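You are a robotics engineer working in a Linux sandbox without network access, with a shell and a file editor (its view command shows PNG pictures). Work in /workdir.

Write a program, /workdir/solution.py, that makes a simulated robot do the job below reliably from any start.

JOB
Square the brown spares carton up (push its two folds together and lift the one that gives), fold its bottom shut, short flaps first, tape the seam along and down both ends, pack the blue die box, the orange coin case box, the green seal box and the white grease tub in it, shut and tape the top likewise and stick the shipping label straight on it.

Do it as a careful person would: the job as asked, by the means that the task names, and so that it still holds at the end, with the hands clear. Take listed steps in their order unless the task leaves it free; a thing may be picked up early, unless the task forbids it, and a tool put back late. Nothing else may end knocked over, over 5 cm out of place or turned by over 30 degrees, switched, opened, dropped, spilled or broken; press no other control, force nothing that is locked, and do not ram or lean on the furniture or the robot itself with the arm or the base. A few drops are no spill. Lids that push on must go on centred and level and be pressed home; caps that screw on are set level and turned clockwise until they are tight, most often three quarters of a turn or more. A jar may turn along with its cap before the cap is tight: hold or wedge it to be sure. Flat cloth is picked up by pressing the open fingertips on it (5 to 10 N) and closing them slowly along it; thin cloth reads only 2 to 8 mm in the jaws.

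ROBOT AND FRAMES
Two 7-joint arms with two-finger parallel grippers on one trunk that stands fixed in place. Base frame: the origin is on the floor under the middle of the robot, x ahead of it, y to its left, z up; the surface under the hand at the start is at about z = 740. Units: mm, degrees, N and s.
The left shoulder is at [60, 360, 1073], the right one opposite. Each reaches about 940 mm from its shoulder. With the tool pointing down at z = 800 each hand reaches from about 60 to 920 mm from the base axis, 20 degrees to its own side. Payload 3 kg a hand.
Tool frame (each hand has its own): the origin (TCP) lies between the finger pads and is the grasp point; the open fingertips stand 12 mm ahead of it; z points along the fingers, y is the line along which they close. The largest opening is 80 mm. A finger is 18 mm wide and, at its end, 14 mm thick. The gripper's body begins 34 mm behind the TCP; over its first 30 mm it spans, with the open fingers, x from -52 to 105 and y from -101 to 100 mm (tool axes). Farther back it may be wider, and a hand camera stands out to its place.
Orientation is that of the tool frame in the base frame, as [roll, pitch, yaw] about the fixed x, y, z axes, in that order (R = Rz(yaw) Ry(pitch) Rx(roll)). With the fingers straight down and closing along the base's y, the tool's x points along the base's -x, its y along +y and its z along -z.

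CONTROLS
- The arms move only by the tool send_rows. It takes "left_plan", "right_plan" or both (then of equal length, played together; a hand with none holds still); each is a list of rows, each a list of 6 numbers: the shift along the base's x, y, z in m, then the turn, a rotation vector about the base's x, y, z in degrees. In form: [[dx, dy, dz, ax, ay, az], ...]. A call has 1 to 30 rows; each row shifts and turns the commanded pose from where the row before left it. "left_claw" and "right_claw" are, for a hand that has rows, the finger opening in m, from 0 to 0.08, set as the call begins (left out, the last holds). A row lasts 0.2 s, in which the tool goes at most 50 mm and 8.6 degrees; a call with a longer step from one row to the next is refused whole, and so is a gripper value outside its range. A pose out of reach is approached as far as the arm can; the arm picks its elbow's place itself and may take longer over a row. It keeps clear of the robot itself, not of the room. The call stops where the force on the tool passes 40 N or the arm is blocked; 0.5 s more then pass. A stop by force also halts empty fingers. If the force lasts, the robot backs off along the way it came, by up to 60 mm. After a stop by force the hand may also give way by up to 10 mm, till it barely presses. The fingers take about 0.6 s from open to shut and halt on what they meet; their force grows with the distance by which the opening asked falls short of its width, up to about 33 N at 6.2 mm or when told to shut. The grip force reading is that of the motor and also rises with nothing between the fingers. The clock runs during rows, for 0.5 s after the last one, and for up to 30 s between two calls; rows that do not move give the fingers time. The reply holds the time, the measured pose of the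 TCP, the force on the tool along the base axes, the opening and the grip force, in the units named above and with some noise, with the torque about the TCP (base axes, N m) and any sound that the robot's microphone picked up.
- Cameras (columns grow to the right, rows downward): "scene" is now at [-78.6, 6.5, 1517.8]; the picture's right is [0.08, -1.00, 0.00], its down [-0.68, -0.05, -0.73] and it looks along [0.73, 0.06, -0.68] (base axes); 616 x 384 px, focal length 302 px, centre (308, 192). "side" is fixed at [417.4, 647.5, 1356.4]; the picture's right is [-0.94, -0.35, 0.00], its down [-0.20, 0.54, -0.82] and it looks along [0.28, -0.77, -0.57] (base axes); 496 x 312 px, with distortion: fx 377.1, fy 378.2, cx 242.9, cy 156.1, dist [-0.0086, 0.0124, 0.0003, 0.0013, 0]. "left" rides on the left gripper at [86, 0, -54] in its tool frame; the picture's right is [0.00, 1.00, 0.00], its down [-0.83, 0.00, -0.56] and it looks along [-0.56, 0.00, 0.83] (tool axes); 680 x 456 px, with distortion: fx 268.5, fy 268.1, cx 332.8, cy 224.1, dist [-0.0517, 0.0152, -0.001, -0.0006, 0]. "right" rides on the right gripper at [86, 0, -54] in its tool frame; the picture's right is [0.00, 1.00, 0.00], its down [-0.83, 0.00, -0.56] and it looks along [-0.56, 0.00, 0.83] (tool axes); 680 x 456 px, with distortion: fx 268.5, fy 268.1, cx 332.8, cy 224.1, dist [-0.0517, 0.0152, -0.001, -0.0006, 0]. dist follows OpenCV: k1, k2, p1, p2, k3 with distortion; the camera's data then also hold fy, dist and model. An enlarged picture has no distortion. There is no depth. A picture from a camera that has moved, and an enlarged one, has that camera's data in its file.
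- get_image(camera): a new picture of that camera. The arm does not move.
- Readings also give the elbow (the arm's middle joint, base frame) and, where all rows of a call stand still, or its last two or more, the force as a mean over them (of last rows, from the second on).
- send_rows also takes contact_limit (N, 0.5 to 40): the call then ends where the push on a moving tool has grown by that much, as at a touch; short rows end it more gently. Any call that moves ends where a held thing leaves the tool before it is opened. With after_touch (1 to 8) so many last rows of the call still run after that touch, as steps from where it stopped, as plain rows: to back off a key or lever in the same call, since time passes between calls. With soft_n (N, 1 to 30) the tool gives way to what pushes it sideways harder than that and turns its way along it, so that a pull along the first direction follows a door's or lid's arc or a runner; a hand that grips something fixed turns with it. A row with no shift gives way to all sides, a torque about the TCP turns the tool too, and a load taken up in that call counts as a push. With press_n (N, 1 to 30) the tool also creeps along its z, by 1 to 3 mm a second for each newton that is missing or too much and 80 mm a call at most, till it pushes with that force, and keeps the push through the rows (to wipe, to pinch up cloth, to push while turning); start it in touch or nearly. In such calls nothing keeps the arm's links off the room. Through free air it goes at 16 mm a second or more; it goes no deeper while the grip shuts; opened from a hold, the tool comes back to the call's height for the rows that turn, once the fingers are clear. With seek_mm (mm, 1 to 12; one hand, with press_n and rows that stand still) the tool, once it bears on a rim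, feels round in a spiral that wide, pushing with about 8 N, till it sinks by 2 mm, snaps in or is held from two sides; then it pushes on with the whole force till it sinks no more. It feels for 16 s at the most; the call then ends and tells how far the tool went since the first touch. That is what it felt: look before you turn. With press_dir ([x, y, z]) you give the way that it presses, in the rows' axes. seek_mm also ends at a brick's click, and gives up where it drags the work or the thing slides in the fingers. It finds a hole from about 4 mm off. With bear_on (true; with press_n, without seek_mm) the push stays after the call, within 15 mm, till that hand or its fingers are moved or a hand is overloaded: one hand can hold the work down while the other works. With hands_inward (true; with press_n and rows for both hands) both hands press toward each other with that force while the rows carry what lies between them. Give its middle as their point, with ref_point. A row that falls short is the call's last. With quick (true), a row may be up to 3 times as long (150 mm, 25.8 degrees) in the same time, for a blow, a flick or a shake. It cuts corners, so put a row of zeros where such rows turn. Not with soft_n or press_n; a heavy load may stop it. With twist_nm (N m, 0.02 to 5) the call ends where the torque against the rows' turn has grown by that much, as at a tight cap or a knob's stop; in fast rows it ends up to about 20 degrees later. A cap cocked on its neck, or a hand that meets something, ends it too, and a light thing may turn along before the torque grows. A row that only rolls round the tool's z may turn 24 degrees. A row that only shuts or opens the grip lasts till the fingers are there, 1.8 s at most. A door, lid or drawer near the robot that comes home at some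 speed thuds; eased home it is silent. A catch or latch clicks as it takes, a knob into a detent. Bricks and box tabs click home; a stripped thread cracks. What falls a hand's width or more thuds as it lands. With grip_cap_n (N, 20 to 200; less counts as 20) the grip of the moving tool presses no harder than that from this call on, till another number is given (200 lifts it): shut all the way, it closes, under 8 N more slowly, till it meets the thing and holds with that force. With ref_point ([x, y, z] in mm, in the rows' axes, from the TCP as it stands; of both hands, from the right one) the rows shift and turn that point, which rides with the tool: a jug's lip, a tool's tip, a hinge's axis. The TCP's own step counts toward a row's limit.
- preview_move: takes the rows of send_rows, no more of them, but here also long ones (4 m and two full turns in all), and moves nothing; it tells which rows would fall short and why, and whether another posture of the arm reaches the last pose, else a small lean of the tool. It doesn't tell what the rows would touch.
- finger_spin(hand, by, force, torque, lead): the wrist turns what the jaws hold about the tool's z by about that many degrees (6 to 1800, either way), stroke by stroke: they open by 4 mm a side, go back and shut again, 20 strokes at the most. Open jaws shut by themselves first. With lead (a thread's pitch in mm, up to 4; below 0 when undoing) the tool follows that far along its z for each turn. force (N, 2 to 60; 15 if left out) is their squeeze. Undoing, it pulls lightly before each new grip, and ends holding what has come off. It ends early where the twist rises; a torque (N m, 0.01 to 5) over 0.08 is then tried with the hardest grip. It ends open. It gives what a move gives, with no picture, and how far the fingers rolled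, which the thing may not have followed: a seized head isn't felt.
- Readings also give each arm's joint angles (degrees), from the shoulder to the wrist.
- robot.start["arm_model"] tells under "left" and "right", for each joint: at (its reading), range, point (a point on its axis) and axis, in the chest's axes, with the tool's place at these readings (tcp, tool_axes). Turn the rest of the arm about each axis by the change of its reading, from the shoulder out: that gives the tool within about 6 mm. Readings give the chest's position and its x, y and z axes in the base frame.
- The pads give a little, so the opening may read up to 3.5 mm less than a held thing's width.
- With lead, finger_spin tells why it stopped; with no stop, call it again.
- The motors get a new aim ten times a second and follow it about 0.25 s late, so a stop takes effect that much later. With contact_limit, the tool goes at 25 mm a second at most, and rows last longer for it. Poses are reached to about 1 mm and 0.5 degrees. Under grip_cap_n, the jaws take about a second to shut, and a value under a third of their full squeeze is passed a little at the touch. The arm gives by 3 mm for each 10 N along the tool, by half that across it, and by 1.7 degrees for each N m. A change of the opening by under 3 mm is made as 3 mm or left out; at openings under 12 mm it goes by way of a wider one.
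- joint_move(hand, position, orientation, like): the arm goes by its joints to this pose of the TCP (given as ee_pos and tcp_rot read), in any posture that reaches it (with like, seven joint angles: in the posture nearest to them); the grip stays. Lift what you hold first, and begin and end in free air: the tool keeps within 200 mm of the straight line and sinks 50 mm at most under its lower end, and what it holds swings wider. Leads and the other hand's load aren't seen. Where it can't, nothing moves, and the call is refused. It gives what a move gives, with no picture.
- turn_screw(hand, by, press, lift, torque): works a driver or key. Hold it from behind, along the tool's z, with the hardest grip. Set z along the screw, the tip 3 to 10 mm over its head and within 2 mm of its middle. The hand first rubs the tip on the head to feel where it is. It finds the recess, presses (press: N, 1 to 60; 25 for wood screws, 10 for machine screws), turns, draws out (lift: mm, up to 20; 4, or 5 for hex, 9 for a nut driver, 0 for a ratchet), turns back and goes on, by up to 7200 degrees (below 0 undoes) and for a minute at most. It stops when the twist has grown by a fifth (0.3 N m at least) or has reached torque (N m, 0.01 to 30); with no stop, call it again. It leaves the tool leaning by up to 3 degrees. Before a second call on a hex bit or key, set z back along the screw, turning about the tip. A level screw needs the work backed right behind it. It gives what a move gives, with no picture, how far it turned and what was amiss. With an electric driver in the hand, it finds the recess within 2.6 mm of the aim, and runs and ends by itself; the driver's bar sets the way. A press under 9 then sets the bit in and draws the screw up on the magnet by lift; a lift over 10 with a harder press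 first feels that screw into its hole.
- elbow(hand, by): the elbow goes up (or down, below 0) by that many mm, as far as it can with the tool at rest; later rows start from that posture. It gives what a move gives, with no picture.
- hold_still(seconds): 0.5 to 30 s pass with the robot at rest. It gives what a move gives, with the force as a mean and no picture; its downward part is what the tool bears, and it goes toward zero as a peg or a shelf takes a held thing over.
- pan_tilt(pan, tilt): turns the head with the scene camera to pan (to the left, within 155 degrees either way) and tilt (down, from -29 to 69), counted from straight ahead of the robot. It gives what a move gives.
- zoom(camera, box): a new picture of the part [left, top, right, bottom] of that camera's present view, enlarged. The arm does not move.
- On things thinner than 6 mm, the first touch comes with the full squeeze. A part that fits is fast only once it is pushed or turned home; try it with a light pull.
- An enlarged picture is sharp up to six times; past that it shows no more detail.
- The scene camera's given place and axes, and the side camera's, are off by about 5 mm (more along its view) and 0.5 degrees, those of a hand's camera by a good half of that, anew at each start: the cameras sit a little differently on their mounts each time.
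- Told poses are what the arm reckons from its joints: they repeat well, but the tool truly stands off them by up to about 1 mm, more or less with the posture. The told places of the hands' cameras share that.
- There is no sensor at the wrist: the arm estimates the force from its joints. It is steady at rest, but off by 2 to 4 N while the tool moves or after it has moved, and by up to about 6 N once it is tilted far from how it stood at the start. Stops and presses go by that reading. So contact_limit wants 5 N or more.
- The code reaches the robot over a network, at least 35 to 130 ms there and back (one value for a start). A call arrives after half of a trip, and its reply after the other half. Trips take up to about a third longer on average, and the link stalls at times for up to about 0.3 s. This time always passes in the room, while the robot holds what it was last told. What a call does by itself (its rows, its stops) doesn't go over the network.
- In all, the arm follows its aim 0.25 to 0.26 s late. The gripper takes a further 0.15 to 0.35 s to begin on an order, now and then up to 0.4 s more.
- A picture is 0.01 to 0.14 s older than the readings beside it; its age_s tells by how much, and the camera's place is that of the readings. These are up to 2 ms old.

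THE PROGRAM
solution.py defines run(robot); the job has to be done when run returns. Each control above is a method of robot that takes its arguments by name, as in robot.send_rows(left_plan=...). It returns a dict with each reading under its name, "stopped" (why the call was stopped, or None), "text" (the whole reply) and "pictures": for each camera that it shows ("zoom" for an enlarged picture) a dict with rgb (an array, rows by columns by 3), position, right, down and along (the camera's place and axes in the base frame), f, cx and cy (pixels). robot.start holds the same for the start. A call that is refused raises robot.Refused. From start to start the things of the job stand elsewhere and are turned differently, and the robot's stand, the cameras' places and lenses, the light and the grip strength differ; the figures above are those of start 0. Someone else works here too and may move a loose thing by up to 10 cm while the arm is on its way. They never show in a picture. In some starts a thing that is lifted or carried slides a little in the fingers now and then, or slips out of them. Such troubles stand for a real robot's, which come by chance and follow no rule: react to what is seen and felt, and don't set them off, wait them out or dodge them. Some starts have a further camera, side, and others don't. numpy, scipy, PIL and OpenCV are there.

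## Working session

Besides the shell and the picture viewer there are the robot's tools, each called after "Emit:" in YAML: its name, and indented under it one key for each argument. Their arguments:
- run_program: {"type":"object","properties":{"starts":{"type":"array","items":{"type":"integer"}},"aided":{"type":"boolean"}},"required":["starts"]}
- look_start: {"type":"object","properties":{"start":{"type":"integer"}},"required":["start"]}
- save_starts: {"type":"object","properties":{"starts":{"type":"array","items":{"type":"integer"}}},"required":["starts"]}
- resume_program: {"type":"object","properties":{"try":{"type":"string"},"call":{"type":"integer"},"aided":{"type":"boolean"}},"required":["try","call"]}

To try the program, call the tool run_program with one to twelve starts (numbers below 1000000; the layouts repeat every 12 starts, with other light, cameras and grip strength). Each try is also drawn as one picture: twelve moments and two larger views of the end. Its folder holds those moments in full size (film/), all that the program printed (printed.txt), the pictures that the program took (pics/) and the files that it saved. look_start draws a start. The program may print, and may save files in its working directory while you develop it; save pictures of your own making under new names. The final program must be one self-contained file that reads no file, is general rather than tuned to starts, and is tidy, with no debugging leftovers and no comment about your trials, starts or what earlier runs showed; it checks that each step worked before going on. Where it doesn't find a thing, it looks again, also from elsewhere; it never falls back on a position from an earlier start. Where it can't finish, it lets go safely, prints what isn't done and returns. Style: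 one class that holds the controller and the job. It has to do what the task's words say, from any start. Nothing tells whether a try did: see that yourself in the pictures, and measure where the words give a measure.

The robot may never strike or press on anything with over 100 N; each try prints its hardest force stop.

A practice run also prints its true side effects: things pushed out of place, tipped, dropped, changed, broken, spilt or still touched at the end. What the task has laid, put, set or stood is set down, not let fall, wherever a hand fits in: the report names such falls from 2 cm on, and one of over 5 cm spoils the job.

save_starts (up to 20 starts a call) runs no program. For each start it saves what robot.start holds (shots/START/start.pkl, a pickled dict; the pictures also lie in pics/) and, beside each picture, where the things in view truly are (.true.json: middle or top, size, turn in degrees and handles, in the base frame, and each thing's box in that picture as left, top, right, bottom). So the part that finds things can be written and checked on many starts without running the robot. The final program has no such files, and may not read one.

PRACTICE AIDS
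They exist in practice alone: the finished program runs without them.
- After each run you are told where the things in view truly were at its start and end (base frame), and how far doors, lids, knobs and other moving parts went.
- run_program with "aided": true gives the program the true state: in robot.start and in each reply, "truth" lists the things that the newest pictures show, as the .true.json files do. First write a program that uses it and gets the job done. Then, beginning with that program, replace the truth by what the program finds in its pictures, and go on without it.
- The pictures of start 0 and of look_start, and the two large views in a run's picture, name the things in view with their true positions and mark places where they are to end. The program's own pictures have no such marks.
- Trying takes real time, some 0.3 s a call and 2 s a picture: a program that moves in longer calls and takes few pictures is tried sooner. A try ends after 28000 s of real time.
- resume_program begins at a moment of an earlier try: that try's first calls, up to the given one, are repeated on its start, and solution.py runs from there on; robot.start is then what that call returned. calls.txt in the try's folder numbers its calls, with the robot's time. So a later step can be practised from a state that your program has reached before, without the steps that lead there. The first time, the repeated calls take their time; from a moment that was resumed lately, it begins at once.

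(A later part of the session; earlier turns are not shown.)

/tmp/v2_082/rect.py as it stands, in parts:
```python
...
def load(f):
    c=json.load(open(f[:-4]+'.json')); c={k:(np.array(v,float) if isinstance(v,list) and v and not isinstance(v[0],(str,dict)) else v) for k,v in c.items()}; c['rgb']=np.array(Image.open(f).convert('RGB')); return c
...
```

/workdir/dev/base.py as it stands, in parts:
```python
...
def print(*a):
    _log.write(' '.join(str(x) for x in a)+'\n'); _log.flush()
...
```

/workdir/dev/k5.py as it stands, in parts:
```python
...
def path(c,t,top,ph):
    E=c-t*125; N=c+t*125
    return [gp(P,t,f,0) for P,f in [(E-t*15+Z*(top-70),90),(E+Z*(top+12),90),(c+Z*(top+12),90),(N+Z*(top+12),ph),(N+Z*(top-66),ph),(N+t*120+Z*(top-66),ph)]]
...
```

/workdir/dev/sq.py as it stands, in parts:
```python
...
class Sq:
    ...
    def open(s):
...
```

View /tmp/m.png

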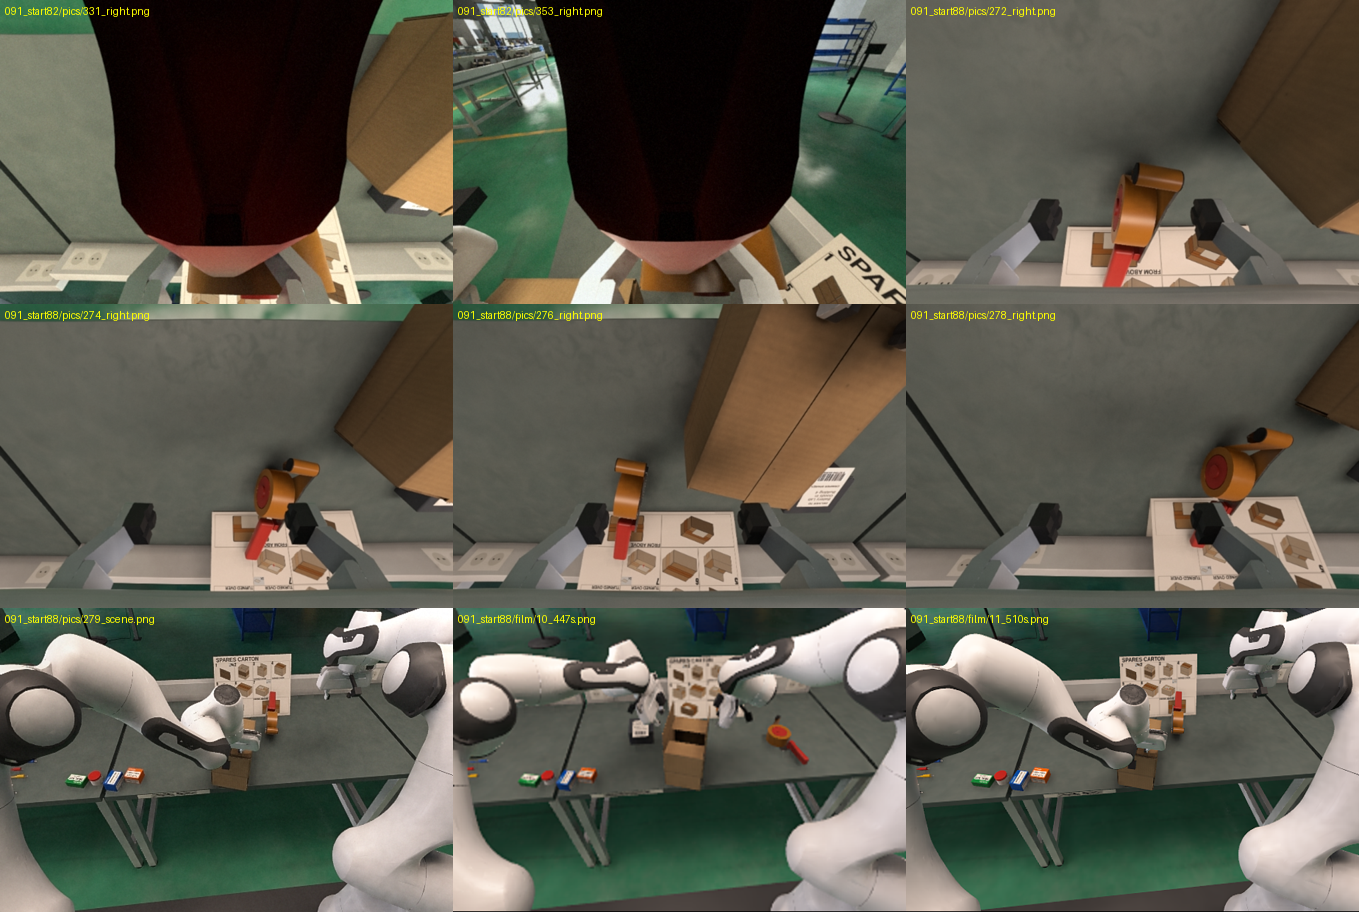

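```bash
cd /workdir; ls; ls v2; wc -l v2/*.py; cat v2/c_eyes.py | sed -n '/def handle_in_hand/,/^    def [a-z_]*(/p' | head -90
```

```text
dev
pics
runs
shots
solution.py
start0
v2
a_head.py
a_shapes.py
b_ctrl.py
c_eyes.py
d_carton.py
e_tape.py
f_goods.py
final
g_label.py
go
mk
rect.py
truth.py
x1.py
x10.py
x11.py
x12.py
x13.py
x14.py
x15.py
x16.py
x17.py
x18.py
x2.py
x3.py
x4.py
x5.py
x6.py
x7.py
x8.py
x9.py
xx.py
    97 v2/a_head.py
   183 v2/a_shapes.py
   170 v2/b_ctrl.py
   211 v2/c_eyes.py
   235 v2/d_carton.py
   289 v2/e_tape.py
   363 v2/f_goods.py
   224 v2/g_label.py
    13 v2/rect.py
   103 v2/truth.py
    10 v2/x1.py
    13 v2/x10.py
    25 v2/x11.py
    18 v2/x12.py
     8 v2/x13.py
    13 v2/x14.py
    21 v2/x15.py
    11 v2/x16.py
    14 v2/x17.py
    10 v2/x18.py
    31 v2/x2.py
    19 v2/x3.py
    31 v2/x4.py
    10 v2/x5.py
    12 v2/x6.py
    19 v2/x7.py
     3 v2/x8.py
    19 v2/x9.py
     2 v2/xx.py
  2177 total
    def handle_in_hand(self):
        """Measures how far the gun has pivoted and slid along the fingers; False if its handle is not where it should be.

        A handle that has pivoted right up to the camera darkens the top of the picture, the farther the closer it is.
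        One that has slid lengthwise hides the roll, which should show just beyond its end.
        """
        view = self.look('right')
        point, rotation = view.hand
        band = slice(int(view.centre[0]) - 16, int(view.centre[0]) + 16)
        red, blue = (np.median(tone[:, band], axis=1) for tone in (view.red, view.blue))
        by_its_head = self.gun_flipped or np.sum(blue[370:] < np.median(blue[300:340]) - 0.35) > 5
        middle = np.log(view.rgb[:340, band, 0].mean(axis=1) + 6)
        dark_rows = np.argmax(middle[6:] - middle[:-6]) + 3
        if dark_rows > 150 and middle[dark_rows + 2] - middle[:dark_rows - 3].mean() > 0.8:
            self.gun_droop, self.gun_shift[2] = np.interp(dark_rows, [170, 295], [13.2, 18.2]), 1.5
            return by_its_head
        slope = np.gradient(cv2.GaussianBlur(view.rgb[..., 0] - view.rgb[..., 1], (0, 0), 1), axis=1)
        rows, edges = np.linspace(10, 280, 46), []
        for side in (1, -1):
            sharpness = np.sqrt(np.maximum(side * slope, 0))
            ends = view.centre[0] - side * vec(135, 75)
            for reach, step in ((95, 1.5), (2, 0.2)):
                options = ends + block(span(-reach, reach, step), span(-reach, reach, step) * 0.6, (0,))[:, :2]
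                columns = np.linspace(*options.T, len(rows)).T
                scores = map_coordinates(sharpness, [np.broadcast_to(rows, columns.shape), columns], order=1).mean(axis=1)
                ends = options[np.argmax(scores)]
            edges.append(ends)
        rays = [view.axes @ np.append((vec(column, row) - view.centre) / view.focal, 1)
                for column, row in zip(np.mean(edges, axis=0), rows[[0, -1]])]
        depths = HANDLE_WIDTH * view.focal[0] / (edges[1] - edges[0])
        x, _, z = ((view.origin + rays * depths[:, None] - point) @ rotation).T
        line = np.polyfit(x, z, 1)
        droop, depth = -np.degrees(np.arctan(line[0])), line[1] + 13.5
        sound = np.percentile(red[10:200], 15) > 0.2 and -10 < droop < 20 and abs(depth) < 14
        self.gun_droop, self.gun_shift[2] = (droop, depth) if sound else (15, 0)
        return sound and by_its_head
```

```bash
cd /workdir; cat v2/e_tape.py
```

```text
    # ------------------------------------------------------------------ taping

    def gun_in(self, view):
        """The gun's grip point and heading, and whether it lies on its wrong side; None if the view doesn't show it."""
        for flipped, materials, shape in ((False, ['red'], GUN), (True, ['red', 'tape'], FLIPPED_GUN)):
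            grade, x, y, yaw = self.search([view], 'red', materials, shape, range(-180, 180, 6), 600,
                                           lambda point: self.on_table(point + 40 * X) or self.on_table(point - 40 * X))
            self.last = grade
            if grade > 0.6:
                return vec(x, y, GUN_HEIGHT), wrap(yaw), flipped
        return None

    def see_gun(self, near, from_here=True):
        """The point at which the gun is gripped and the way that it points, looked for around near."""
        above = vec(min(near[0] - 40, 720), min(near[1], WORK_Y - 230), TABLE + 185)
        offsets = (0, 0, 0), (-60, -110, 100), (-60, 110, 100), (0, -200, 100)
        spots = [None] * from_here + [above + vec(*offset) for offset in offsets]
        self.gun_near, yaw, self.gun_flipped = self.find('tape gun', 'right', spots, self.gun_in)
        return self.gun_near, yaw

    def gun_hub(self, point, yaw):
        """The top of the gun's roll."""
        return at_height(point, TABLE) + turn(Z, yaw) @ (GUN_HUB * (1, -1 if self.gun_flipped else 1, 1))

    def off_carton(self, point):
        """The shift that takes a gun at point far enough to the right of the carton to turn it."""
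        return -max(0, (point - self.mid) @ self.across + 370) * self.across * (0.5, 1, 1)

    def hover_over_gun(self, pose, height, claw):
        if self.aim['right'][0][2] > TABLE + 120 or abs(self.camera_heading('right') - pose.camera) > 30:
            self.rise('right', TABLE + 200)
            self.swing('right', at_height(pose.point, TABLE + 200), pose.camera, pose.tilt, pose.roll, claw=claw)
        return self.swing('right', pose.point + height * Z, pose.camera, pose.tilt, pose.roll, claw=claw)

    def gun_grasp(self, point, yaw):
        """The grasp of the handle, close to the head, or None. If the wrist needs it, the hand is backwards."""
        grip = point + self.gun_flipped * (3 * Z - 26 * heading(yaw))
        for turned, tilt in ((180, 0), (540, 0), (180, -7), (360, 0)):
            if self.reaches('right', grip, yaw + turned, tilt, stretch=716) and self.has_room(None, grip, yaw + turned, tilt, 52):
                return SimpleNamespace(point=grip, camera=yaw + turned, tilt=tilt, roll=0, backwards=turned == 360)
        return None

    def grip_gun(self, point, yaw):
        """Closes the right hand on the gun's handle and returns the grasp; None after a miss or if there is none."""
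        steady = False
        for _ in range(4):
            grasp = self.gun_grasp(point, yaw)
            if grasp is None:
                self.slide_gun(self.gun_hub(point, yaw))
                return None
            self.hover_over_gun(grasp, *((45, 52) if steady else (60, 80)))
            if steady:
                break
            last, (point, yaw) = point, self.see_gun(point)
            steady = np.linalg.norm(point - last) < 15
            point = point + steady * heading(yaw) * ((last - point) @ heading(yaw)) / 2
        else:
            return None
        self.go('right', (grasp.point, None, 5), contact_limit=14, rest=1)
        if np.linalg.norm(self.pose('right')[0] - grasp.point) < 5 and 19 < self.grip('right', 0, grip_cap_n=200) < 25:
            return grasp
        self.grip('right', 52)
        self.rise('right', TABLE + 130)
        return None

    def slide_gun(self, hub):
        """Presses the shut fingertips on the gun's roll and slides it to where there is room to grip it."""
        target = vec(710, -510, hub[2])
        touch = self.touch_for('right', None, np.array([hub, (hub + target + self.off_carton(hub)) / 2, target]), 716)
        self.need(touch, 'the tape gun lies out of reach')
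        if self.hover_over_gun(touch, 40, 0):
            self.go('right', (touch.point - 10 * Z, None, 3), contact_limit=7)
            z = self.pose('right')[0][2] - 2
            self.go('right', (at_height(touch.point, z), None, 1), *[(at_height(p, z), None, 10) for p in touch.way[1:]], rest=1)
            self.gun_near = target
        self.rise('right', TABLE + 200)

    def drag_gun_round(self, grasp):
        """Turns the gun on the table, from a backward grasp, till its handle points towards the robot."""
        start = grasp.point + 3 * Z
        self.gun_near = vec(self.edge + 120, -500, start[2])
        self.go('right', (start + self.off_carton(start), None), step=12)
        self.swing('right', self.gun_near, 310, step=12, spin=5)
        self.grip('right', 52)
        self.rise('right', TABLE + 200)

    def take_gun(self):
        """Finds the gun, grips it by its handle, close to its head, and brings it next to the carton."""
        for _ in range(8):
            point, yaw = self.see_gun(self.gun_near, False)
            self.gun_place = self.gun_place or (point, yaw)
            if self.gun_flipped or np.linalg.norm((point - self.aim['left'][0])[:2]) < 260:
                self.home('left')
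            grasp = self.grip_gun(point, yaw)
            if grasp and grasp.backwards:
                self.drag_gun_round(grasp)
            elif grasp:
                self.load, self.dropped = ('right', 'gun'), False
                self.gun_shift, self.gun_droop = np.zeros(3), 0.0
                lifted = at_height(grasp.point, GUN_HEIGHT + 30)
                self.go('right', (grasp.point + 20 * Z, None, 10), (lifted, None), (lifted + self.off_carton(lifted), None, 30))
                if self.holds_gun():
                    self.swing('right', vec(735, -480, GUN_HEIGHT + 40), 180)
                if self.holds_gun() and self.gun_flipped:
                    self.turn_gun_over()
                if self.holds_gun():
                    return
        raise RuntimeError('cannot take the tape gun')

    def turn_gun_over(self):
        """Hangs the gun from the left hand, which turns it half round by the end of its handle, and takes it back."""
        facing, grip = 60, vec(600, 0, TABLE + 415)
        level, back, end = frame(heading(facing), Z), -heading(facing), grip + (GUN_HANDLE - 13) * Z
        aside = grip + vec(60, -330, 0), level
        self.home('left')
        self.swing('left', end + vec(0, 220, 45), facing, claw=50)
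        self.go('right', (vec(700, -450, TABLE + 300), DOWN), aside, rest=2)
        if self.holds_gun() and self.handle_in_hand():
            tool = level @ turn(Y, -self.gun_droop)
            if self.go('right', (grip + 22 * Z - tool @ self.gun_shift, tool), rest=2):
                self.go('left', (end + 45 * Z, None), rest=1)
                if self.go('left', (end, None, 5), contact_limit=10, rest=1) and self.grip('left', 0) > 15:
                    self.grip('right', 52)
                    self.shift('right', 130 * back, step=20)
                    self.swing('left', end, facing + 180)
                    self.go('right', (grip + 50 * back, level), (grip + 2 * back, None, 6), rest=1)
                    self.grip('right', 0)
                    self.gun_shift, self.gun_droop, self.gun_flipped = np.zeros(3), 0.0, False
                self.grip('left', 50)
                self.go('left', (end + 45 * Z, None, 15), (end + vec(0, 220, 45), None))
            self.go('right', aside)
        self.home('left')

    def holds_gun(self):
        if self.load and (self.dropped or self.opening('right') < 12):
            self.load, self.dropped = None, False
            self.gun_near = self.pose('right')[0]
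            self.grip('right', 80)
        return self.load is not None

    def level_gun(self):
        """Brings the gun to the right of the carton, with the fingers down; by the arm's joints if its wrist locks."""
        level = vec(640, -450, TABLE + 300), DOWN
        if not self.go('right', level, rest=1) and self.holds_gun():
            self.go('right', (vec(560, -430, TABLE + 450), None))
            self.call('joint_move', hand='right', position=[620, -480, TABLE + 450], orientation=[180, 0, 180], like=POSTURE)
            self.settle('right')
            self.go('right', level, rest=1)

    def lay_gun(self, point, yaw):
        """Lays the gun down with its handle at point, unless it slips out on the way."""
        self.level_gun()
        if self.holds_gun():
            self.handle_in_hand()
            rotation = tilted(180 + yaw, 0) @ turn(Y, -self.gun_droop)
            point = point - rotation @ (self.gun_shift * Z)
            while not self.reaches('right', point, 180 + yaw, -self.gun_droop, stretch=718):
                point = point - 4 * X
            self.go('right', (point + 55 * Z, rotation))
        if self.holds_gun():
            self.lower('right', point)
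        if self.holds_gun():
            self.need(self.pose('right')[0][2] < point[2] + 45, 'the tape gun cannot be laid down')
            self.release('right')
            self.gun_near = point
            self.go('right', (point + 55 * Z, None, 20))

    def put_gun_back(self):
        """Lays the gun down where it was found, and looks whether it lies there."""
        for _ in range(4):
            self.lay_gun(*self.gun_place)
            point, yaw = self.see_gun(self.gun_near, False)
            middle, wanted = (p + 20 * heading(a) for p, a in ((point, yaw), self.gun_place))
            if np.linalg.norm(middle - wanted) < 35 and abs(wrap(yaw - self.gun_place[1])) < 18 and not self.gun_flipped:
                return
            self.take_gun()
        raise RuntimeError('the tape gun is not back in its place')

    def gun_pose(self, point, rake):
        """The hand's pose with the roller's middle at point and the handle rake above the way it rolls."""
        ahead = -self.along
        rotation = frame(np.cross(ahead, Z), cos(rake) * ahead + sin(rake) * Z)
        tool = rotation @ turn(Y, -self.gun_droop)
        return point - rotation @ ROLLER - tool @ self.gun_shift, tool

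    def roll(self, top, *stations, **options):
        """Takes the roller through stations (along the seam from its middle, above the top, rake).

        With a contact limit it has to be stopped on the way, and without one it has to get through.
        """
        path = [self.gun_pose(at_height(self.mid + self.along * u, top + z), rake) for u, z, rake in stations]
        arrived = self.go('right', *path, rest=2, **options)
        self.need(self.holds_gun(), 'the tape gun has slipped out')
        self.need(arrived != ('contact_limit' in options), 'the roller does not meet the carton where it should')

    def hold_beside_seam(self, top):
        """Moves the left hand from the seam to the rim of the left flap, out of the gun's way."""
        rotation = frame(-sin(35) * self.across - cos(35) * Z, self.across)
        point = at_height(self.mid - 30 * self.along + 64 * self.across, top + 5.5)
        self.go('left', (self.aim['left'][0] + 30 * Z - 20 * self.along, None, 10),
                (point + 120 * self.across - 80 * self.along + 50 * Z, rotation), rest=2)
        self.settle('left')
        self.go('left', (point + 20 * self.across + 30 * Z, rotation), (point + 14 * Z, None, 10), (point, None, 3), claw=80, rest=1)

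    def listen(self, stretch):
        """Notes the stretch as taped if tape has just been heard to run; returns whether it is taped."""
        if 'rip' in self.heard:
            self.taped.add(stretch)
        self.heard = ''
        return stretch in self.taped

    def tape_end(self, stretch, top, side, first, last, rake, least):
        """Rolls along the far (side 1) or near (side -1) end wall between two heights, harder till the tape runs."""
        wall = LENGTH / 2 + BOARD + ROLLER_RADIUS
        for push in (least, least + 5, least + 10):
            self.roll(top, (side * (wall + 8), first, rake), (side * (wall - push), first, rake), step=3)
            self.heard = ''
            self.roll(top, (side * (wall - push - 3), last, rake), step=4.5)
            if self.listen(stretch):
                return
            self.roll(top, (side * (wall + 8), last, rake), step=8)

    def touch_down(self, top, unloaded, holding):
        """Sets the roller on the far end of the top, and learns from the touch how far the gun has slid in the hand."""
        end, radius = LENGTH / 2 + BOARD, ROLLER_RADIUS
        self.roll(top, (end + 6, 0, 90), (end + 6, radius + 12, 90), (end - 6, radius + 12, 90), step=5)
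        self.roll(top, (end - 6, radius - 16, 90), step=1.5, contact_limit=6)
        expected, _ = self.gun_pose(at_height(self.mid + self.along * (end - 6), top + radius - 3), 90)
        self.gun_shift[0] -= (self.pose('right')[0] - expected)[2]
        self.go('left', holding, step=3)
        for _ in range(4):
            self.roll(top, (end - 12, radius - 3, 90), step=1.5)
            missing = 9 - (self.force('right') - unloaded)[2]
            if abs(missing) < 2:
                break
            self.gun_shift[0] += np.clip(missing / 2.7, -2.5, 2.5)

    def lay_tape(self, top):
        """Rolls the tape up the far end, along the seam and down the near end, and parts it.

        Notes in taped the stretches on which tape was heard to come off the gun. A gun that has drooped shows
        that the grip is slack: it is pushed farther at the far end, and held flatter at the near one.
        """
        end, radius = LENGTH / 2 + BOARD, ROLLER_RADIUS
        self.go('right', (vec(735, -470, TABLE + 135), DOWN), self.gun_pose(vec(715, -460, TABLE + 100), 90))
        self.need(self.holds_gun(), 'the tape gun has slipped out')
        self.go('right', self.gun_pose(at_height(self.mid + (end + 20) * self.along - 190 * self.across, top + 55), 90))
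        self.need(self.holds_gun(), 'the tape gun has slipped out')
        self.roll(top, (end + 35, 70, 90))
        self.settle('right')
        self.need(self.handle_in_hand(), 'the tape gun sits badly in the hand')
        holding, self.seam_hold = self.seam_hold, None
        self.go('left', holding, step=3)
        self.roll(top, (end + 26, 20, 90), (end + 24, -TAB, 90), step=20)
        unloaded, slack = self.force('right'), max(0, self.gun_droop)
        self.tape_end('far end', top, 1, -TAB, -10, 90, 9 + slack / 3)
        self.touch_down(top, unloaded, holding)
        self.heard = ''
        self.roll(top, (-8, radius - 3, 90), step=6)
        self.need('rip' in self.heard, 'no tape comes off the gun')
        self.listen('far half')
        self.hold_beside_seam(top)
        self.roll(top, *[(u, radius - np.interp(u, [-100, -8], [4.5, 3]), np.interp(u, [-100, -8], [40, 90]))
                         for u in span(-18, 8 - end, 10)], step=8, spin=3)
        self.listen('near half')
        rake = 26 - 0.6 * slack
        self.roll(top, (-end - 4, 9, 37), (-end - 16, 5, rake + 7), (-end - 19, -6, rake), step=3, spin=2.5)
        self.tape_end('near end', top, -1, -8, -TAB, rake, 9)
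        self.roll(top, (-end - 20, -TAB, 28), step=5)
        self.roll(top, (-end - 60, -52, 48), (-end - 110, -50, 70), (-end - 165, -30, 90), step=20, spin=6)
        self.roll(top, (-end - 150, 60, 90))

    def tape_seen(self, top):
        """Whether looks from both ends show the tape well down the end walls, and one or the other along the seam."""
        end, height = LENGTH / 2 + BOARD, top - TABLE
        self.go('left', (self.aim['left'][0] + 120 * self.across, None))
        seam, tabs = np.nan, []
        for side, beyond, above, camera, tilt in ((-1, 17, 125, 180, -15), (1, 50, 95, 350, 8)):
            spot = at_height(self.mid + side * (end + beyond) * self.along - 45 * self.across, top + above)
            self.swing('right', spot, camera + self.yaw, tilt)
            view = self.look('right')
            stretches = [cloud((10 - end, end - 10), (-10, 10), (height, height)),
                         cloud((side * end,) * 2, (-10, 10), (height - 38, height - 16))]
            on_top, tab = (sample(view, evidence(view, 'tape'), points) for points in placed(stretches, *self.mid[:2], self.yaw))
            seam = np.fmax(seam, on_top)
            tabs.append(tab)
        self.last = [np.mean(s > 0) for s in (seam, *tabs)], [np.mean(np.isfinite(s)) for s in (seam, *tabs)]
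        return all(np.sum(values > 0) >= 0.6 * np.sum(np.isfinite(values)) for values in (seam, *tabs))
```

```bash
cd /workdir; cat v2/g_label.py; cat /tmp/hh.py; ls runs | tail -14
```

```text
    # ------------------------------------------------------------------ label

    def push_aside(self):
        """Slides the shut carton to the right, to give the hand room in front of the feeder."""
        rotation = frame(-sin(40) * self.across - cos(40) * Z, self.across)
        target = self.work_place + vec(5, -110, 0)
        start = at_height(self.mid + self.across * (WIDTH / 2 + 32), TABLE + 60)
        finish = at_height(target + self.across * (WIDTH / 2 + 17), start[2])
        self.go('left', (start + 130 * Z, rotation), (start, None, 25), (start - 15 * self.across, None, 5),
                (finish, None, 14), (finish + 30 * self.across + 20 * Z, None, 20),
                (finish + 60 * self.across + 150 * Z, None), claw=80)
        self.mid = target

    @staticmethod
    def label_pose(fold, way, tilt, grasp):
        """The hand's pose when the label's stiff end rises by tilt from the line at fold.

        The grasp tells how far the label is turned in the jaws, and how far ahead of them and aside its fold is.
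        """
        skew, depth, aside = grasp
        slope, side = way * cos(tilt) - Z * sin(tilt), np.cross(Z, way)
        return fold - slope * depth - side * aside, frame(slope * cos(skew) + side * sin(skew), side)

    def see_label(self):
        above = vec(min(self.label[0][0] - 60, 720), self.label[0][1], TABLE + 260)
        self.label = self.find('label', 'left', [above, above + vec(-50, 70, 50), above + vec(-20, -70, 50)], self.label_in)
        fold, way = self.label
        return fold, way, (max(0.0, bearing(fold - SHOULDERS['left']) + 30 - bearing(way)), LABEL_GRIP, 0)

    def draw_label(self, top):
        """Draws the label from its feeder by the free end, and returns the grasp."""
        self.home('right')
        fold, way, grasp = self.see_label()
        point, rotation = self.label_pose(fold - 100 * way, way, 32, grasp)
        carton = SimpleNamespace(point=self.mid, yaw=self.yaw, size=(LENGTH + 8, WIDTH + 8, top - TABLE))
        if any(hits(HAND @ rotation.T + point + ahead * way, [carton], 22) for ahead in (0, 50, 100)):
            self.push_aside()
            self.see_standing(RIM_UPRIGHT, 90, 90)
            self.home('right')
            fold, way, grasp = self.see_label()

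        def pose(back, above):
            return self.label_pose(fold - back * way + above * Z, way, 32, grasp)

        self.go('left', pose(40, 90), pose(35, 0), (*pose(0, 0), 6), claw=60)
        self.grip('left', 0, grip_cap_n=200)
        self.go('left', pose(15, 5), pose(70, 25), (*pose(100, top + 110 - fold[2]), 25), step=6)
        return grasp

    def label_in_hand(self, grasp):
        """Measures the left hand's grasp of the label with the right camera; None if it shows no label there."""
        view = self.look('right')
        point, rotation = self.pose('left')
        hand = [np.vstack([block((-11, 11), (-16, 16), (14,)), block((-14, 14), (-32, 32), (-34,))]),
                block((-28, 28), (-103, 103), (-32, -96)), block((0, 108), (-24, 24), (-34, -78))]
        view.open &= silhouette(view, [part @ rotation.T + point for part in hand]) == 0

        def shape(*values):
            return [part @ rotation.T + point for part in held_label(*values)]

        view.light += 0.75 - np.percentile(view.light[silhouette(view, shape(*grasp)[1:]) > 0], 70)
        maps = [filled(evidence(view, 'white')) * view.open]
        starts = block(grasp[0] + np.arange(-45, 46, 5), grasp[1] + vec(0, -10, 10), vec(0, -12, 12))
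        start = max(starts, key=lambda start: covered([view], maps, shape(*start)))
        values, grade = fit([view], maps, shape, start, (4, 4, 4))
        self.last = grade
        return tuple(values) if grade > 0.62 else None

    def lay_label(self, place, grasp):
        """Lays the label with its fold at place, far end first, and draws the fingers off it."""
        u, spare = self.along, max(0, LABEL_GRIP - grasp[1]) * sin(53)
        path = [self.label_pose(place + ahead * u + above * Z, u, tilt, grasp) for ahead, above, tilt in
                ((29, 100, 35), (29, 64, 35), (27, 56, 35), (17, 45, 38), (8, 30, 44), (2, 14, 50), (0, 3 + spare, 53))]
        self.go('left', (*path[0], 10), *path[1:], step=3, spin=3, rest=4)
        self.grip('left', 14)
        self.go('left', (path[-1][0] - 40 * u, None), (path[-1][0] - 45 * u + 130 * Z, None, 12), step=3)

    def label_on_carton(self, place):
        """The label's middle and its angle to the seam, if it lies with its fold near place."""
        grade, x, y, yaw = self.search([self.look('right')], 'white', ['white'], label(place[2]), range(-45, 16, 15), 2500,
                                       lambda point: np.linalg.norm((point - place - LABEL_FOLD * self.along)[:2]) < 35)
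        return (vec(x, y, place[2]), wrap(yaw - self.yaw, 180)) if grade > 0.7 else None

    def press_label(self, middle, angle):
        """Dabs the label down with both fingertips, from one end to the other."""
        path = []
        for ahead in (45, 15, -15, -45):
            point = middle + ahead * heading(self.yaw + angle) + 7 * Z
            path += [(point + 12 * Z, None, 12), (point, None, 3), (point, None), (point, None), (point + 12 * Z, None, 6)]
        self.shift('left', 230 * self.across)
        self.swing('right', path[0][0] + 90 * Z, 180 + self.yaw + angle, claw=36)
        self.go('right', (path[0][0] + 20 * Z, None, 25), *path, (path[-1][0] + 60 * Z, None))

    def stick_label(self):
        """Sticks the label beside the tape, along the seam. If it stays on the finger, it is gripped and laid again."""
        top, seen = RIM_UPRIGHT + BOARD, None
        for _ in range(5):
            grasp = seen or self.draw_label(top)
            place = at_height(self.mid + LABEL_ASIDE * self.across - LABEL_FOLD * self.along, top)
            self.go('left', self.label_pose(place + 29 * self.along + 100 * Z, self.along, 35, grasp), step=25)
            self.swing('right', place + 85 * self.along - 75 * self.across + 240 * Z, 290 + self.yaw, -6, claw=80)
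            seen = self.label_in_hand(grasp)
            self.lay_label(place, seen or grasp)
            found = self.label_on_carton(place)
            if found:
                self.press_label(*found)
                self.need(abs(found[1]) < 10, f'the label is {found[1]:.0f} degrees askew')
                return
            self.grip('left', 0)
        raise RuntimeError('the label is not on the carton')

    # ------------------------------------------------------------------ the job

    def square_up(self):
        """Brings the flat carton to the work place and opens it."""
        for _ in range(6):
            above = vec(min(self.mid[0] - 40, 700), self.mid[1] - 60, TABLE + 290)
            self.see_flat([above, above + vec(-50, -90, 40), above + vec(-50, 90, 40)])
            if np.linalg.norm(self.mid - self.work_place + 10 * Y) > 22 or abs(self.yaw + 90) > 7:
                self.drag_flat()
                continue
            self.open_flat()
            lean = self.see_carton(TABLE + 200, tube, (0,), (8,))
            if lean is not None and abs(lean[0]) < 20:
                break
        else:
            raise RuntimeError('the carton does not open')

    def stand_carton(self):
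        """Stands the carton up with its bottom flaps on top, and brings it to the work place."""
        self.stand_up()
        self.see_standing(RIM_INVERTED)
        for _ in range(4):
            self.swing_round()
            self.see_standing(RIM_INVERTED)
            if self.at_work_place():
                return
        raise RuntimeError('the carton does not come to the work place')

    def shut(self, rim):
        """Folds the upper flaps, short ones first, and leaves the left hand holding them down."""
        for _ in range(3):
            before = self.mid
            self.fold_short_flaps(rim)
            self.see_standing(rim, 90, min(self.flaps))
            if np.linalg.norm(self.mid - before) < 20 and self.fold_long_flaps(rim):
                return
            self.see_standing(rim, 90, 0)
        raise RuntimeError('the flaps do not fold')

    def pass_gun(self, top):
        """Takes the gun, rolls it over the seam and lays it back; a mishap before it has come to the carton is made good."""
        for _ in range(6):
            self.take_gun()
            try:
                if self.seam_hold:
                    self.lay_tape(top)
            except RuntimeError:
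                self.draw_back('right')
            if self.holds_gun():
                self.put_gun_back()
                if not self.seam_hold:
                    return
        raise RuntimeError('the tape gun does not get over the seam')

    def tape(self, rim):
        """Tapes the seam till the tape has been heard to run and is seen; before a further pass, the flaps are folded anew."""
        self.taped = set()
        for _ in range(5):
            if not self.seam_hold:
                self.see_standing(rim, 90, 60)
                if not self.at_work_place():
                    self.slide_back(rim)
                    self.see_standing(rim, 90, 60)
                self.need(self.fold_long_flaps(rim), 'the long flaps jam')
            self.pass_gun(rim + BOARD)
            if len(self.taped) == 4:
                self.see_standing(rim, 90, 90)
                if self.tape_seen(rim + BOARD):
                    return
        raise RuntimeError('the tape does not go on')

    def set_upright(self):
        self.turn_over()
        self.see_standing(RIM_UPRIGHT)
        self.spread_long_flaps()
        self.see_standing(RIM_UPRIGHT, 0, -60)

    def steps(self):
        return [('look round', self.survey),
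                ('move the goods aside', self.clear_goods),
                ('square the carton up', self.square_up),
                ('stand the carton up', self.stand_carton),
                ('fold the bottom shut', lambda: self.shut(RIM_INVERTED)),
                ('tape the bottom', lambda: self.tape(RIM_INVERTED)),
                ('turn the carton upright', self.set_upright),
                ('pack the goods', self.pack),
                ('fold the top shut', lambda: self.shut(RIM_UPRIGHT)),
                ('tape the top', lambda: self.tape(RIM_UPRIGHT)),
                ('stick the label on', self.stick_label)]

    def let_go(self):
        """Sets down what a hand still holds."""
        hand, thing = self.load or (None, None)
        if thing == 'gun':
            self.put_gun_back()
        elif thing:
            self.go(hand, (at_height(self.aim[hand][0], TABLE + 16), None, 5), contact_limit=7)
            self.grip(hand, 80)

    def work(self):
        steps = self.steps()
        try:
            while steps:
                steps[0][1]()
                steps.pop(0)
        except (RuntimeError, self.robot.Refused) as error:
            print(f'Stopped because {error}. Not done: ' + '; '.join(name for name, _ in steps))
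        try:
            self.let_go()
            self.home(*HANDS)
        except (RuntimeError, self.robot.Refused) as error:
            print(f'The hands are not clear because {error}.')
exec(open('/workdir/dev/off.py').read())
j=CartonJob(Mock(0))
import os
out=[]
for d in sorted(glob.glob('/workdir/runs/08[3-8]_*')):
    fs=sorted(glob.glob(d+'/pics/*_right.json'))
    sel=[]
    for f in fs:
        c=json.load(open(f))
        if abs(c['along'][2]+0.56)<0.03 and c['along'][1]>0.7 and c['position'][2]>1150 and c['position'][0]>700: sel.append(f[:-5]+'.png')
    if not sel: continue
    j.mount['right']=np.zeros(3); j.table_tone['right']=vec(0,-.14,4.45)
    f0=sorted(glob.glob(d+'/pics/003_right.png'))
    if f0: j.calibrate('right',view_from(j,f0[0],80))
    for f in sel:
        prev=[g for g in fs if g<f[:-4]][-1]; view_from(j,prev[:-5]+'.png',80)
        v=view_from(j,f,21); j.look=lambda h:v; j.gun_shift=np.zeros(3); ok=j.handle_in_hand(); del j.look
        out.append((f,ok,j.gun_droop,j.gun_shift[2],dict(rgb=v.rgb[:,233:433].astype(np.uint8),tone=j.table_tone['right'].copy(),mount=j.mount['right'].copy())))
pickle.dump(out,open('/tmp/hh.pkl','wb')); print(len(out))
089_start75
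090_start75
091_start81
091_start82
091_start83
091_start84
091_start85
091_start86
091_start87
091_start88
091_start89
091_start90
091_start91
091_start92
```

```bash
cd /workdir; cat v2/b_ctrl.py; cat v2/a_head.py
```

```text
class CartonJob:
    """The controller of both arms, the eyes and the steps of the job."""

    def __init__(self, robot):
        self.robot = robot
        self.state = robot.start
        self.aim = {hand: self.pose(hand) for hand in HANDS}
        self.heard, self.taped, self.seam_hold = '', set(), None
        self.edge = None
        self.mid, self.yaw, self.flaps = None, None, []
        self.gun_near, self.gun_place = vec(760, -560, GUN_HEIGHT), None
        self.gun_shift, self.gun_droop, self.gun_flipped = np.zeros(3), 0.0, False
        self.goods, self.label, self.overview = {}, None, None
        self.carton_block, self.packed_height, self.blocked = None, {}, set()
        self.load, self.dropped = None, False
        self.mount = dict.fromkeys(HANDS, np.zeros(3))
        self.table_tone = dict.fromkeys(HANDS, vec(0, -0.14, 4.45))

    # ------------------------------------------------------------------ control

    def call(self, name, **arguments):
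        reply = getattr(self.robot, name)(**arguments)
        if 'left_ee_pos' in reply:
            self.state = reply
        self.heard += ' '.join(line for line in reply['text'].split('\n') if line.startswith('heard'))
        self.dropped = self.dropped or 'held thing left' in reply['text']
        return reply

    def pose(self, hand):
        rotation = Rotation.from_euler('xyz', self.state[hand + '_tcp_rot'], degrees=True)
        return vec(*self.state[hand + '_ee_pos']), rotation.as_matrix()

    def force(self, hand):
        return vec(*self.state[hand + '_ft_force'])

    def opening(self, hand):
        return self.state[hand + '_grip_width']

    def move(self, paths, step=45, spin=8, claws=None, rest=0, **options):
        """Takes each hand through its waypoints (point, rotation[, mm a row]); None keeps a value.

        Returns False if the motion ended early; a stop leaves both hands commanded to where they are.
        """
        rows = {hand: [] for hand in paths}
        poses = {hand: [self.aim[hand]] for hand in paths}
        for index in range(max(map(len, paths.values()))):
            legs, count = {}, 1
            for hand, path in paths.items():
                point, rotation, *pace = path[min(index, len(path) - 1)]
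                p, r = poses[hand][-1]
                shift = np.zeros(3) if point is None else point - p
                twist = np.zeros(3) if rotation is None else turn_vector(rotation @ r.T)
                legs[hand] = shift, twist
                need = max(np.linalg.norm(shift) / (pace[0] if pace else step), np.linalg.norm(twist) / spin)
                count = max(count, int(np.ceil(need - 1e-6)))
            for hand, (shift, twist) in legs.items():
                delta = Rotation.from_rotvec(twist / count, degrees=True).as_matrix()
                for _ in range(count):
                    p, r = poses[hand][-1]
                    poses[hand].append((p + shift / count, delta @ r))
                    rows[hand].append([*map(float, shift / count / 1000), *map(float, twist / count)])
        for hand in paths:
            rows[hand] += [[0.0] * 6] * rest
            poses[hand] += poses[hand][-1:] * rest
        total = len(rows[hand])
        size = int(np.ceil(total / np.ceil(total / 30)))
        idle = {hand: self.pose(hand) for hand in HANDS if hand not in paths}
        jaws = {hand + '_claw': float(width) / 1000 for hand, width in (claws or {}).items()}
        for first in range(0, total, size):
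            plans = {hand + '_plan': rows[hand][first:first + size] for hand in paths}
            reply = self.call('send_rows', **plans, **jaws, **options)
            jaws = {}
            if reply['stopped'] or 'out of reach' in reply['text']:
                self.settle(*paths)
                self.aim.update(idle if reply['stopped'] else {})
                return False
            for hand in paths:
                self.aim[hand] = poses[hand][min(first + size, total)]
        return True

    def settle(self, *hands):
        """Takes the measured poses for the commanded ones."""
        for hand in hands:
            self.aim[hand] = self.pose(hand)

    def go(self, hand, *path, claw=None, **options):
        return self.move({hand: list(path)}, claws=None if claw is None else {hand: claw}, **options)

    def shift(self, hand, offset, **options):
        return self.go(hand, (self.aim[hand][0] + offset, None), **options)

    def grip(self, hand, width, **options):
        self.go(hand, (None, None), claw=width, rest=3, **options)
        return self.opening(hand)

    def draw_back(self, hand):
        """Takes a hand that has met something away from the carton and up."""
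        outward = unit(at_height(self.pose(hand)[0] - self.mid, 0))
        self.shift(hand, 15 * (outward + Z), step=5)
        self.shift(hand, 100 * Z, step=20)

    def need(self, condition, complaint):
        if not condition:
            raise RuntimeError(complaint)

    def camera_heading(self, hand):
        """Where the camera's side faces, counted on past a full turn as the last joint is."""
        point, rotation = self.aim[hand]
        rough = 180 + bearing(point - SHOULDERS[hand]) + HANDS[hand] * self.state[hand + '_joint angles'][6]
        return rough + wrap(bearing(rotation[:, 0]) - rough)

    def swing(self, hand, point, camera, tilt=0, roll=0, **options):
        """Takes a hand that points roughly down to point, turning it the way round that its wrist allows."""
        start, rotation = self.aim[hand]
        first = vec(self.camera_heading(hand), *np.degrees([np.arcsin(rotation[2, 0]), np.arctan2(-rotation[2, 1], -rotation[2, 2])]))
        change = vec(camera, tilt, roll) - first
        path = []
        for share in np.linspace(0, 1, 2 + int(abs(change[0]) / 24))[1:]:
            angles, place = first + change * share, start + (point - start) * share
            while share < 1 and self.stretch(hand, place, *angles) > 708:
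                place = place + 6 * unit(SHOULDERS[hand] - place) * (1, 1, 0)
            path.append((place, tilted(*angles)))
        return self.go(hand, *path, rest=2, **options)

    @staticmethod
    def stretch(hand, point, camera, tilt, roll=0):
        """The distance from the shoulder to the wrist in this pose."""
        axis = tilted(camera, tilt, roll)[:, 2]
        flange = point - 207 * axis - SHOULDERS[hand]
        return np.linalg.norm(flange - 88 * unit(flange - axis * (flange @ axis)))

    def reaches(self, hand, point, camera, tilt, roll=0, stretch=708):
        """Whether the arm can hold this pose, with its last joint and its stretch within their limits."""
        flange = point - 207 * tilted(camera, tilt, roll)[:, 2] - SHOULDERS[hand]
        last_joint = HANDS[hand] * (camera - 180 - bearing(flange))
        return -195 < last_joint < 114 and self.stretch(hand, point, camera, tilt, roll) < stretch

    def home(self, *hands, claw=None, then=None):
        """Raises the hands and draws them aside, fingers down and elbows up; then takes them to these points."""
        places = {hand: vec(520, WORK_Y + 380 * HANDS[hand], TABLE + 340) for hand in hands}
        claws = None if claw is None else dict.fromkeys(hands, claw)
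        self.seam_hold = None if 'left' in hands else self.seam_hold
        upright = all(np.abs(turn_vector(self.aim[hand][1] @ DOWN.T)).max() < 30 for hand in hands)
        paths = {hand: [(at_height(self.aim[hand][0], max(self.aim[hand][0][2], TABLE + 300)), None)] for hand in hands}
        if not (upright and then):
            self.move({hand: paths[hand] + [(places[hand], DOWN)] for hand in hands}, claws=claws)
            for hand in hands:
                joints = self.state[hand + '_joint angles']
                if np.abs(np.subtract(joints, POSTURE)).max() > 60:
                    self.call('joint_move', hand=hand, position=list(places[hand]), orientation=[180, 0, 180], like=POSTURE)
            self.settle(*hands)
            paths = {hand: [] for hand in hands}
        if then:
            self.move({hand: paths[hand] + [(at_height(then[hand], max(then[hand][2], TABLE + 300)), DOWN), (then[hand], None)]
                       for hand in hands}, claws=claws, rest=2)

    @property
    def work_place(self):
        return vec(self.edge + WORK_INSET, WORK_Y, TABLE)

    @property
    def along(self):
        return heading(self.yaw)

    @property
    def across(self):
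        return heading(self.yaw + 90)

"""Squares a flat carton, shuts and tapes its bottom, packs it, shuts and tapes its top and labels it.

Lengths are in mm and angles in degrees, in the robot's base frame. A pose is (point, rotation matrix).
"""
import itertools
from types import SimpleNamespace

import cv2
import numpy as np
from scipy.ndimage import map_coordinates
from scipy.optimize import minimize
from scipy.spatial.transform import Rotation

X, Y, Z = np.eye(3)
HANDS = {'left': 1, 'right': -1}
SHOULDERS = {hand: np.array([60.0, 360.0 * side, 1073.0]) for hand, side in HANDS.items()}
POSTURE = [5, -12, -3, 132, 0, 61, 0]
DOWN = np.diag([-1.0, 1.0, -1.0])
TABLE = 740.0

LENGTH, WIDTH, HEIGHT, FLAP, BOARD = 220.0, 150.0, 101.0, 75.0, 3.4
RIM_INVERTED, RIM_UPRIGHT, FLOOR = TABLE + 177.0, TABLE + 103.0, TABLE + 3.4
WORK_INSET, WORK_Y, WORK_YAW = 98.0, -110.0, -14.0

GUN_HANDLE, GUN_HEIGHT, HANDLE_WIDTH = 118.0, TABLE + 29, 22.0
GUN_HUB = np.array([73.0, 26.5, 58.0])
ROLLER, ROLLER_RADIUS = np.array([-177.0, -33.0, 0.0]), 12.0
TAB = 50.0
LABEL_LENGTH, LABEL_WIDTH, LABEL_HEIGHT, LABEL_FOLD = 114.0, 76.0, TABLE + 75, 19.0
LABEL_GRIP, LABEL_ASIDE = 29.0, 35.0

GOODS = {'blue': (70.0, 50.0, 40.0), 'orange': (65.0, 50.0, 35.0), 'green': (75.0, 45.0, 25.0), 'red': (48.0, 48.0, 38.0)}
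NAMES = {'blue': 'die box', 'orange': 'coin case box', 'green': 'seal box', 'red': 'grease tub'}
LYING = 52.0
TOUCH_POSTURES = sorted(itertools.product(range(-45, 405, 15), (0, 15, -15, 30, -28, 45, 58), (0, -15, 15, -28, 28)),
                        key=lambda angles: 0.15 * abs(angles[0] - 190) + abs(angles[1]) + abs(angles[2]))
PARKING, PARKING_FROM = {'green': 560, 'red': 480, 'blue': 400, 'orange': 320}, 320
# In packing order: jaws on the long side, the hand's tilt, the place to the left of the seam, how far from the
# middle and how far below the top it is gripped, and what it lies on. All stay clear of the short flaps' sweep.
PACKING = {'blue': (True, 25, -45, 0, 4, None), 'orange': (False, 18, 22, 20, 2, None),
           'green': (False, 15, 26, 24, 8, 'orange'), 'red': (False, 15, -44, 0, 20, 'blue')}


def vec(*values):
    return np.array(values, float)


def unit(v):
    return v / np.linalg.norm(v)


def sin(angle):
    return np.sin(np.radians(angle))


def cos(angle):
    return np.cos(np.radians(angle))


def heading(angle):
    return vec(cos(angle), sin(angle), 0)


def bearing(v):
    return np.degrees(np.arctan2(v[1], v[0]))


def wrap(angle, period=360):
    return (angle + period / 2) % period - period / 2


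def at_height(point, z):
    return vec(point[0], point[1], z)


def turn(axis, angle):
    return Rotation.from_rotvec(unit(axis) * angle, degrees=True).as_matrix()


def turn_vector(matrix):
    return Rotation.from_matrix(matrix).as_rotvec(degrees=True)


def frame(z, x):
    """The tool's rotation with its fingers along z and its camera towards x."""
    z = unit(z)
    x = unit(x - z * (x @ z))
    return np.column_stack([x, np.cross(z, x), z])


def tilted(camera, tilt, roll=0):
    """Fingers down, tilted towards the camera's side, which faces the heading camera, and rolled sideways."""
    return frame(heading(camera) * sin(tilt) - Z * cos(tilt), heading(camera)) @ turn(X, roll)


def span(first, last, step):
    return np.linspace(first, last, int(np.ceil(abs(last - first) / step)) + 1)
```

```bash
cd /workdir; cp /tmp/hh.pkl /tmp/hh_old.pkl; sed -i "s#runs/08\[3-8\]_\*#runs/091_*#; s#/tmp/hh.pkl#/tmp/hh91.pkl#" /tmp/hh.py; python3 /tmp/hh.py; python3 - <<'E'
import pickle,numpy as np
from PIL import Image, ImageDraw
o=pickle.load(open('/tmp/hh91.pkl','rb'))
for f,ok,d,s,x in o: print(f.split('runs/')[1],ok,round(d,1),round(s,1))
sel=[x for x in o if 'start82' in x[0]]
im=Image.new('RGB',(200*len(sel),456))
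for i,x in enumerate(sel):
    im.paste(Image.fromarray(np.clip(x[4]['rgb'].astype(float)*1.3,0,255).astype(np.uint8)),(200*i,0)); ImageDraw.Draw(im).text((200*i+2,2),x[0][-13:-10]+' %s %.1f'%(x[1],x[2]),fill=(255,255,0))
import os
if os.path.exists('/tmp/m.png'): os.remove('/tmp/m.png')
im.save('/tmp/m.png')
E
```

```text
26
091_start81/pics/199_right.png True -0.1 0.9
091_start81/pics/371_right.png True 0.3 -0.5
091_start82/pics/218_right.png False 15 0.0
091_start82/pics/245_right.png False 15 0.0
091_start82/pics/271_right.png False 15 0.0
091_start82/pics/299_right.png False 15 0.0
091_start82/pics/326_right.png False 15 0.0
091_start82/pics/353_right.png False 15 0.0
091_start83/pics/187_right.png True 0.3 3.5
091_start83/pics/412_right.png True 0.4 2.4
091_start84/pics/173_right.png True -0.6 -1.2
091_start84/pics/381_right.png True 0.1 1.3
091_start85/pics/203_right.png True 7.3 0.4
091_start85/pics/410_right.png True 7.3 1.0
091_start86/pics/165_right.png True 7.2 0.5
091_start86/pics/374_right.png True 7.4 0.0
091_start87/pics/183_right.png True 0.5 2.5
091_start87/pics/356_right.png True 0.4 0.6
091_start89/pics/165_right.png True 2.2 0.9
091_start89/pics/384_right.png True 0.1 1.9
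091_start90/pics/253_right.png True -0.3 0.5
091_start90/pics/447_right.png True 0.2 0.8
091_start91/pics/197_right.png True -0.2 1.6
091_start91/pics/444_right.png True -0.1 1.0
091_start92/pics/222_right.png True 0.6 2.1
091_start92/pics/393_right.png True 0.4 0.1
```

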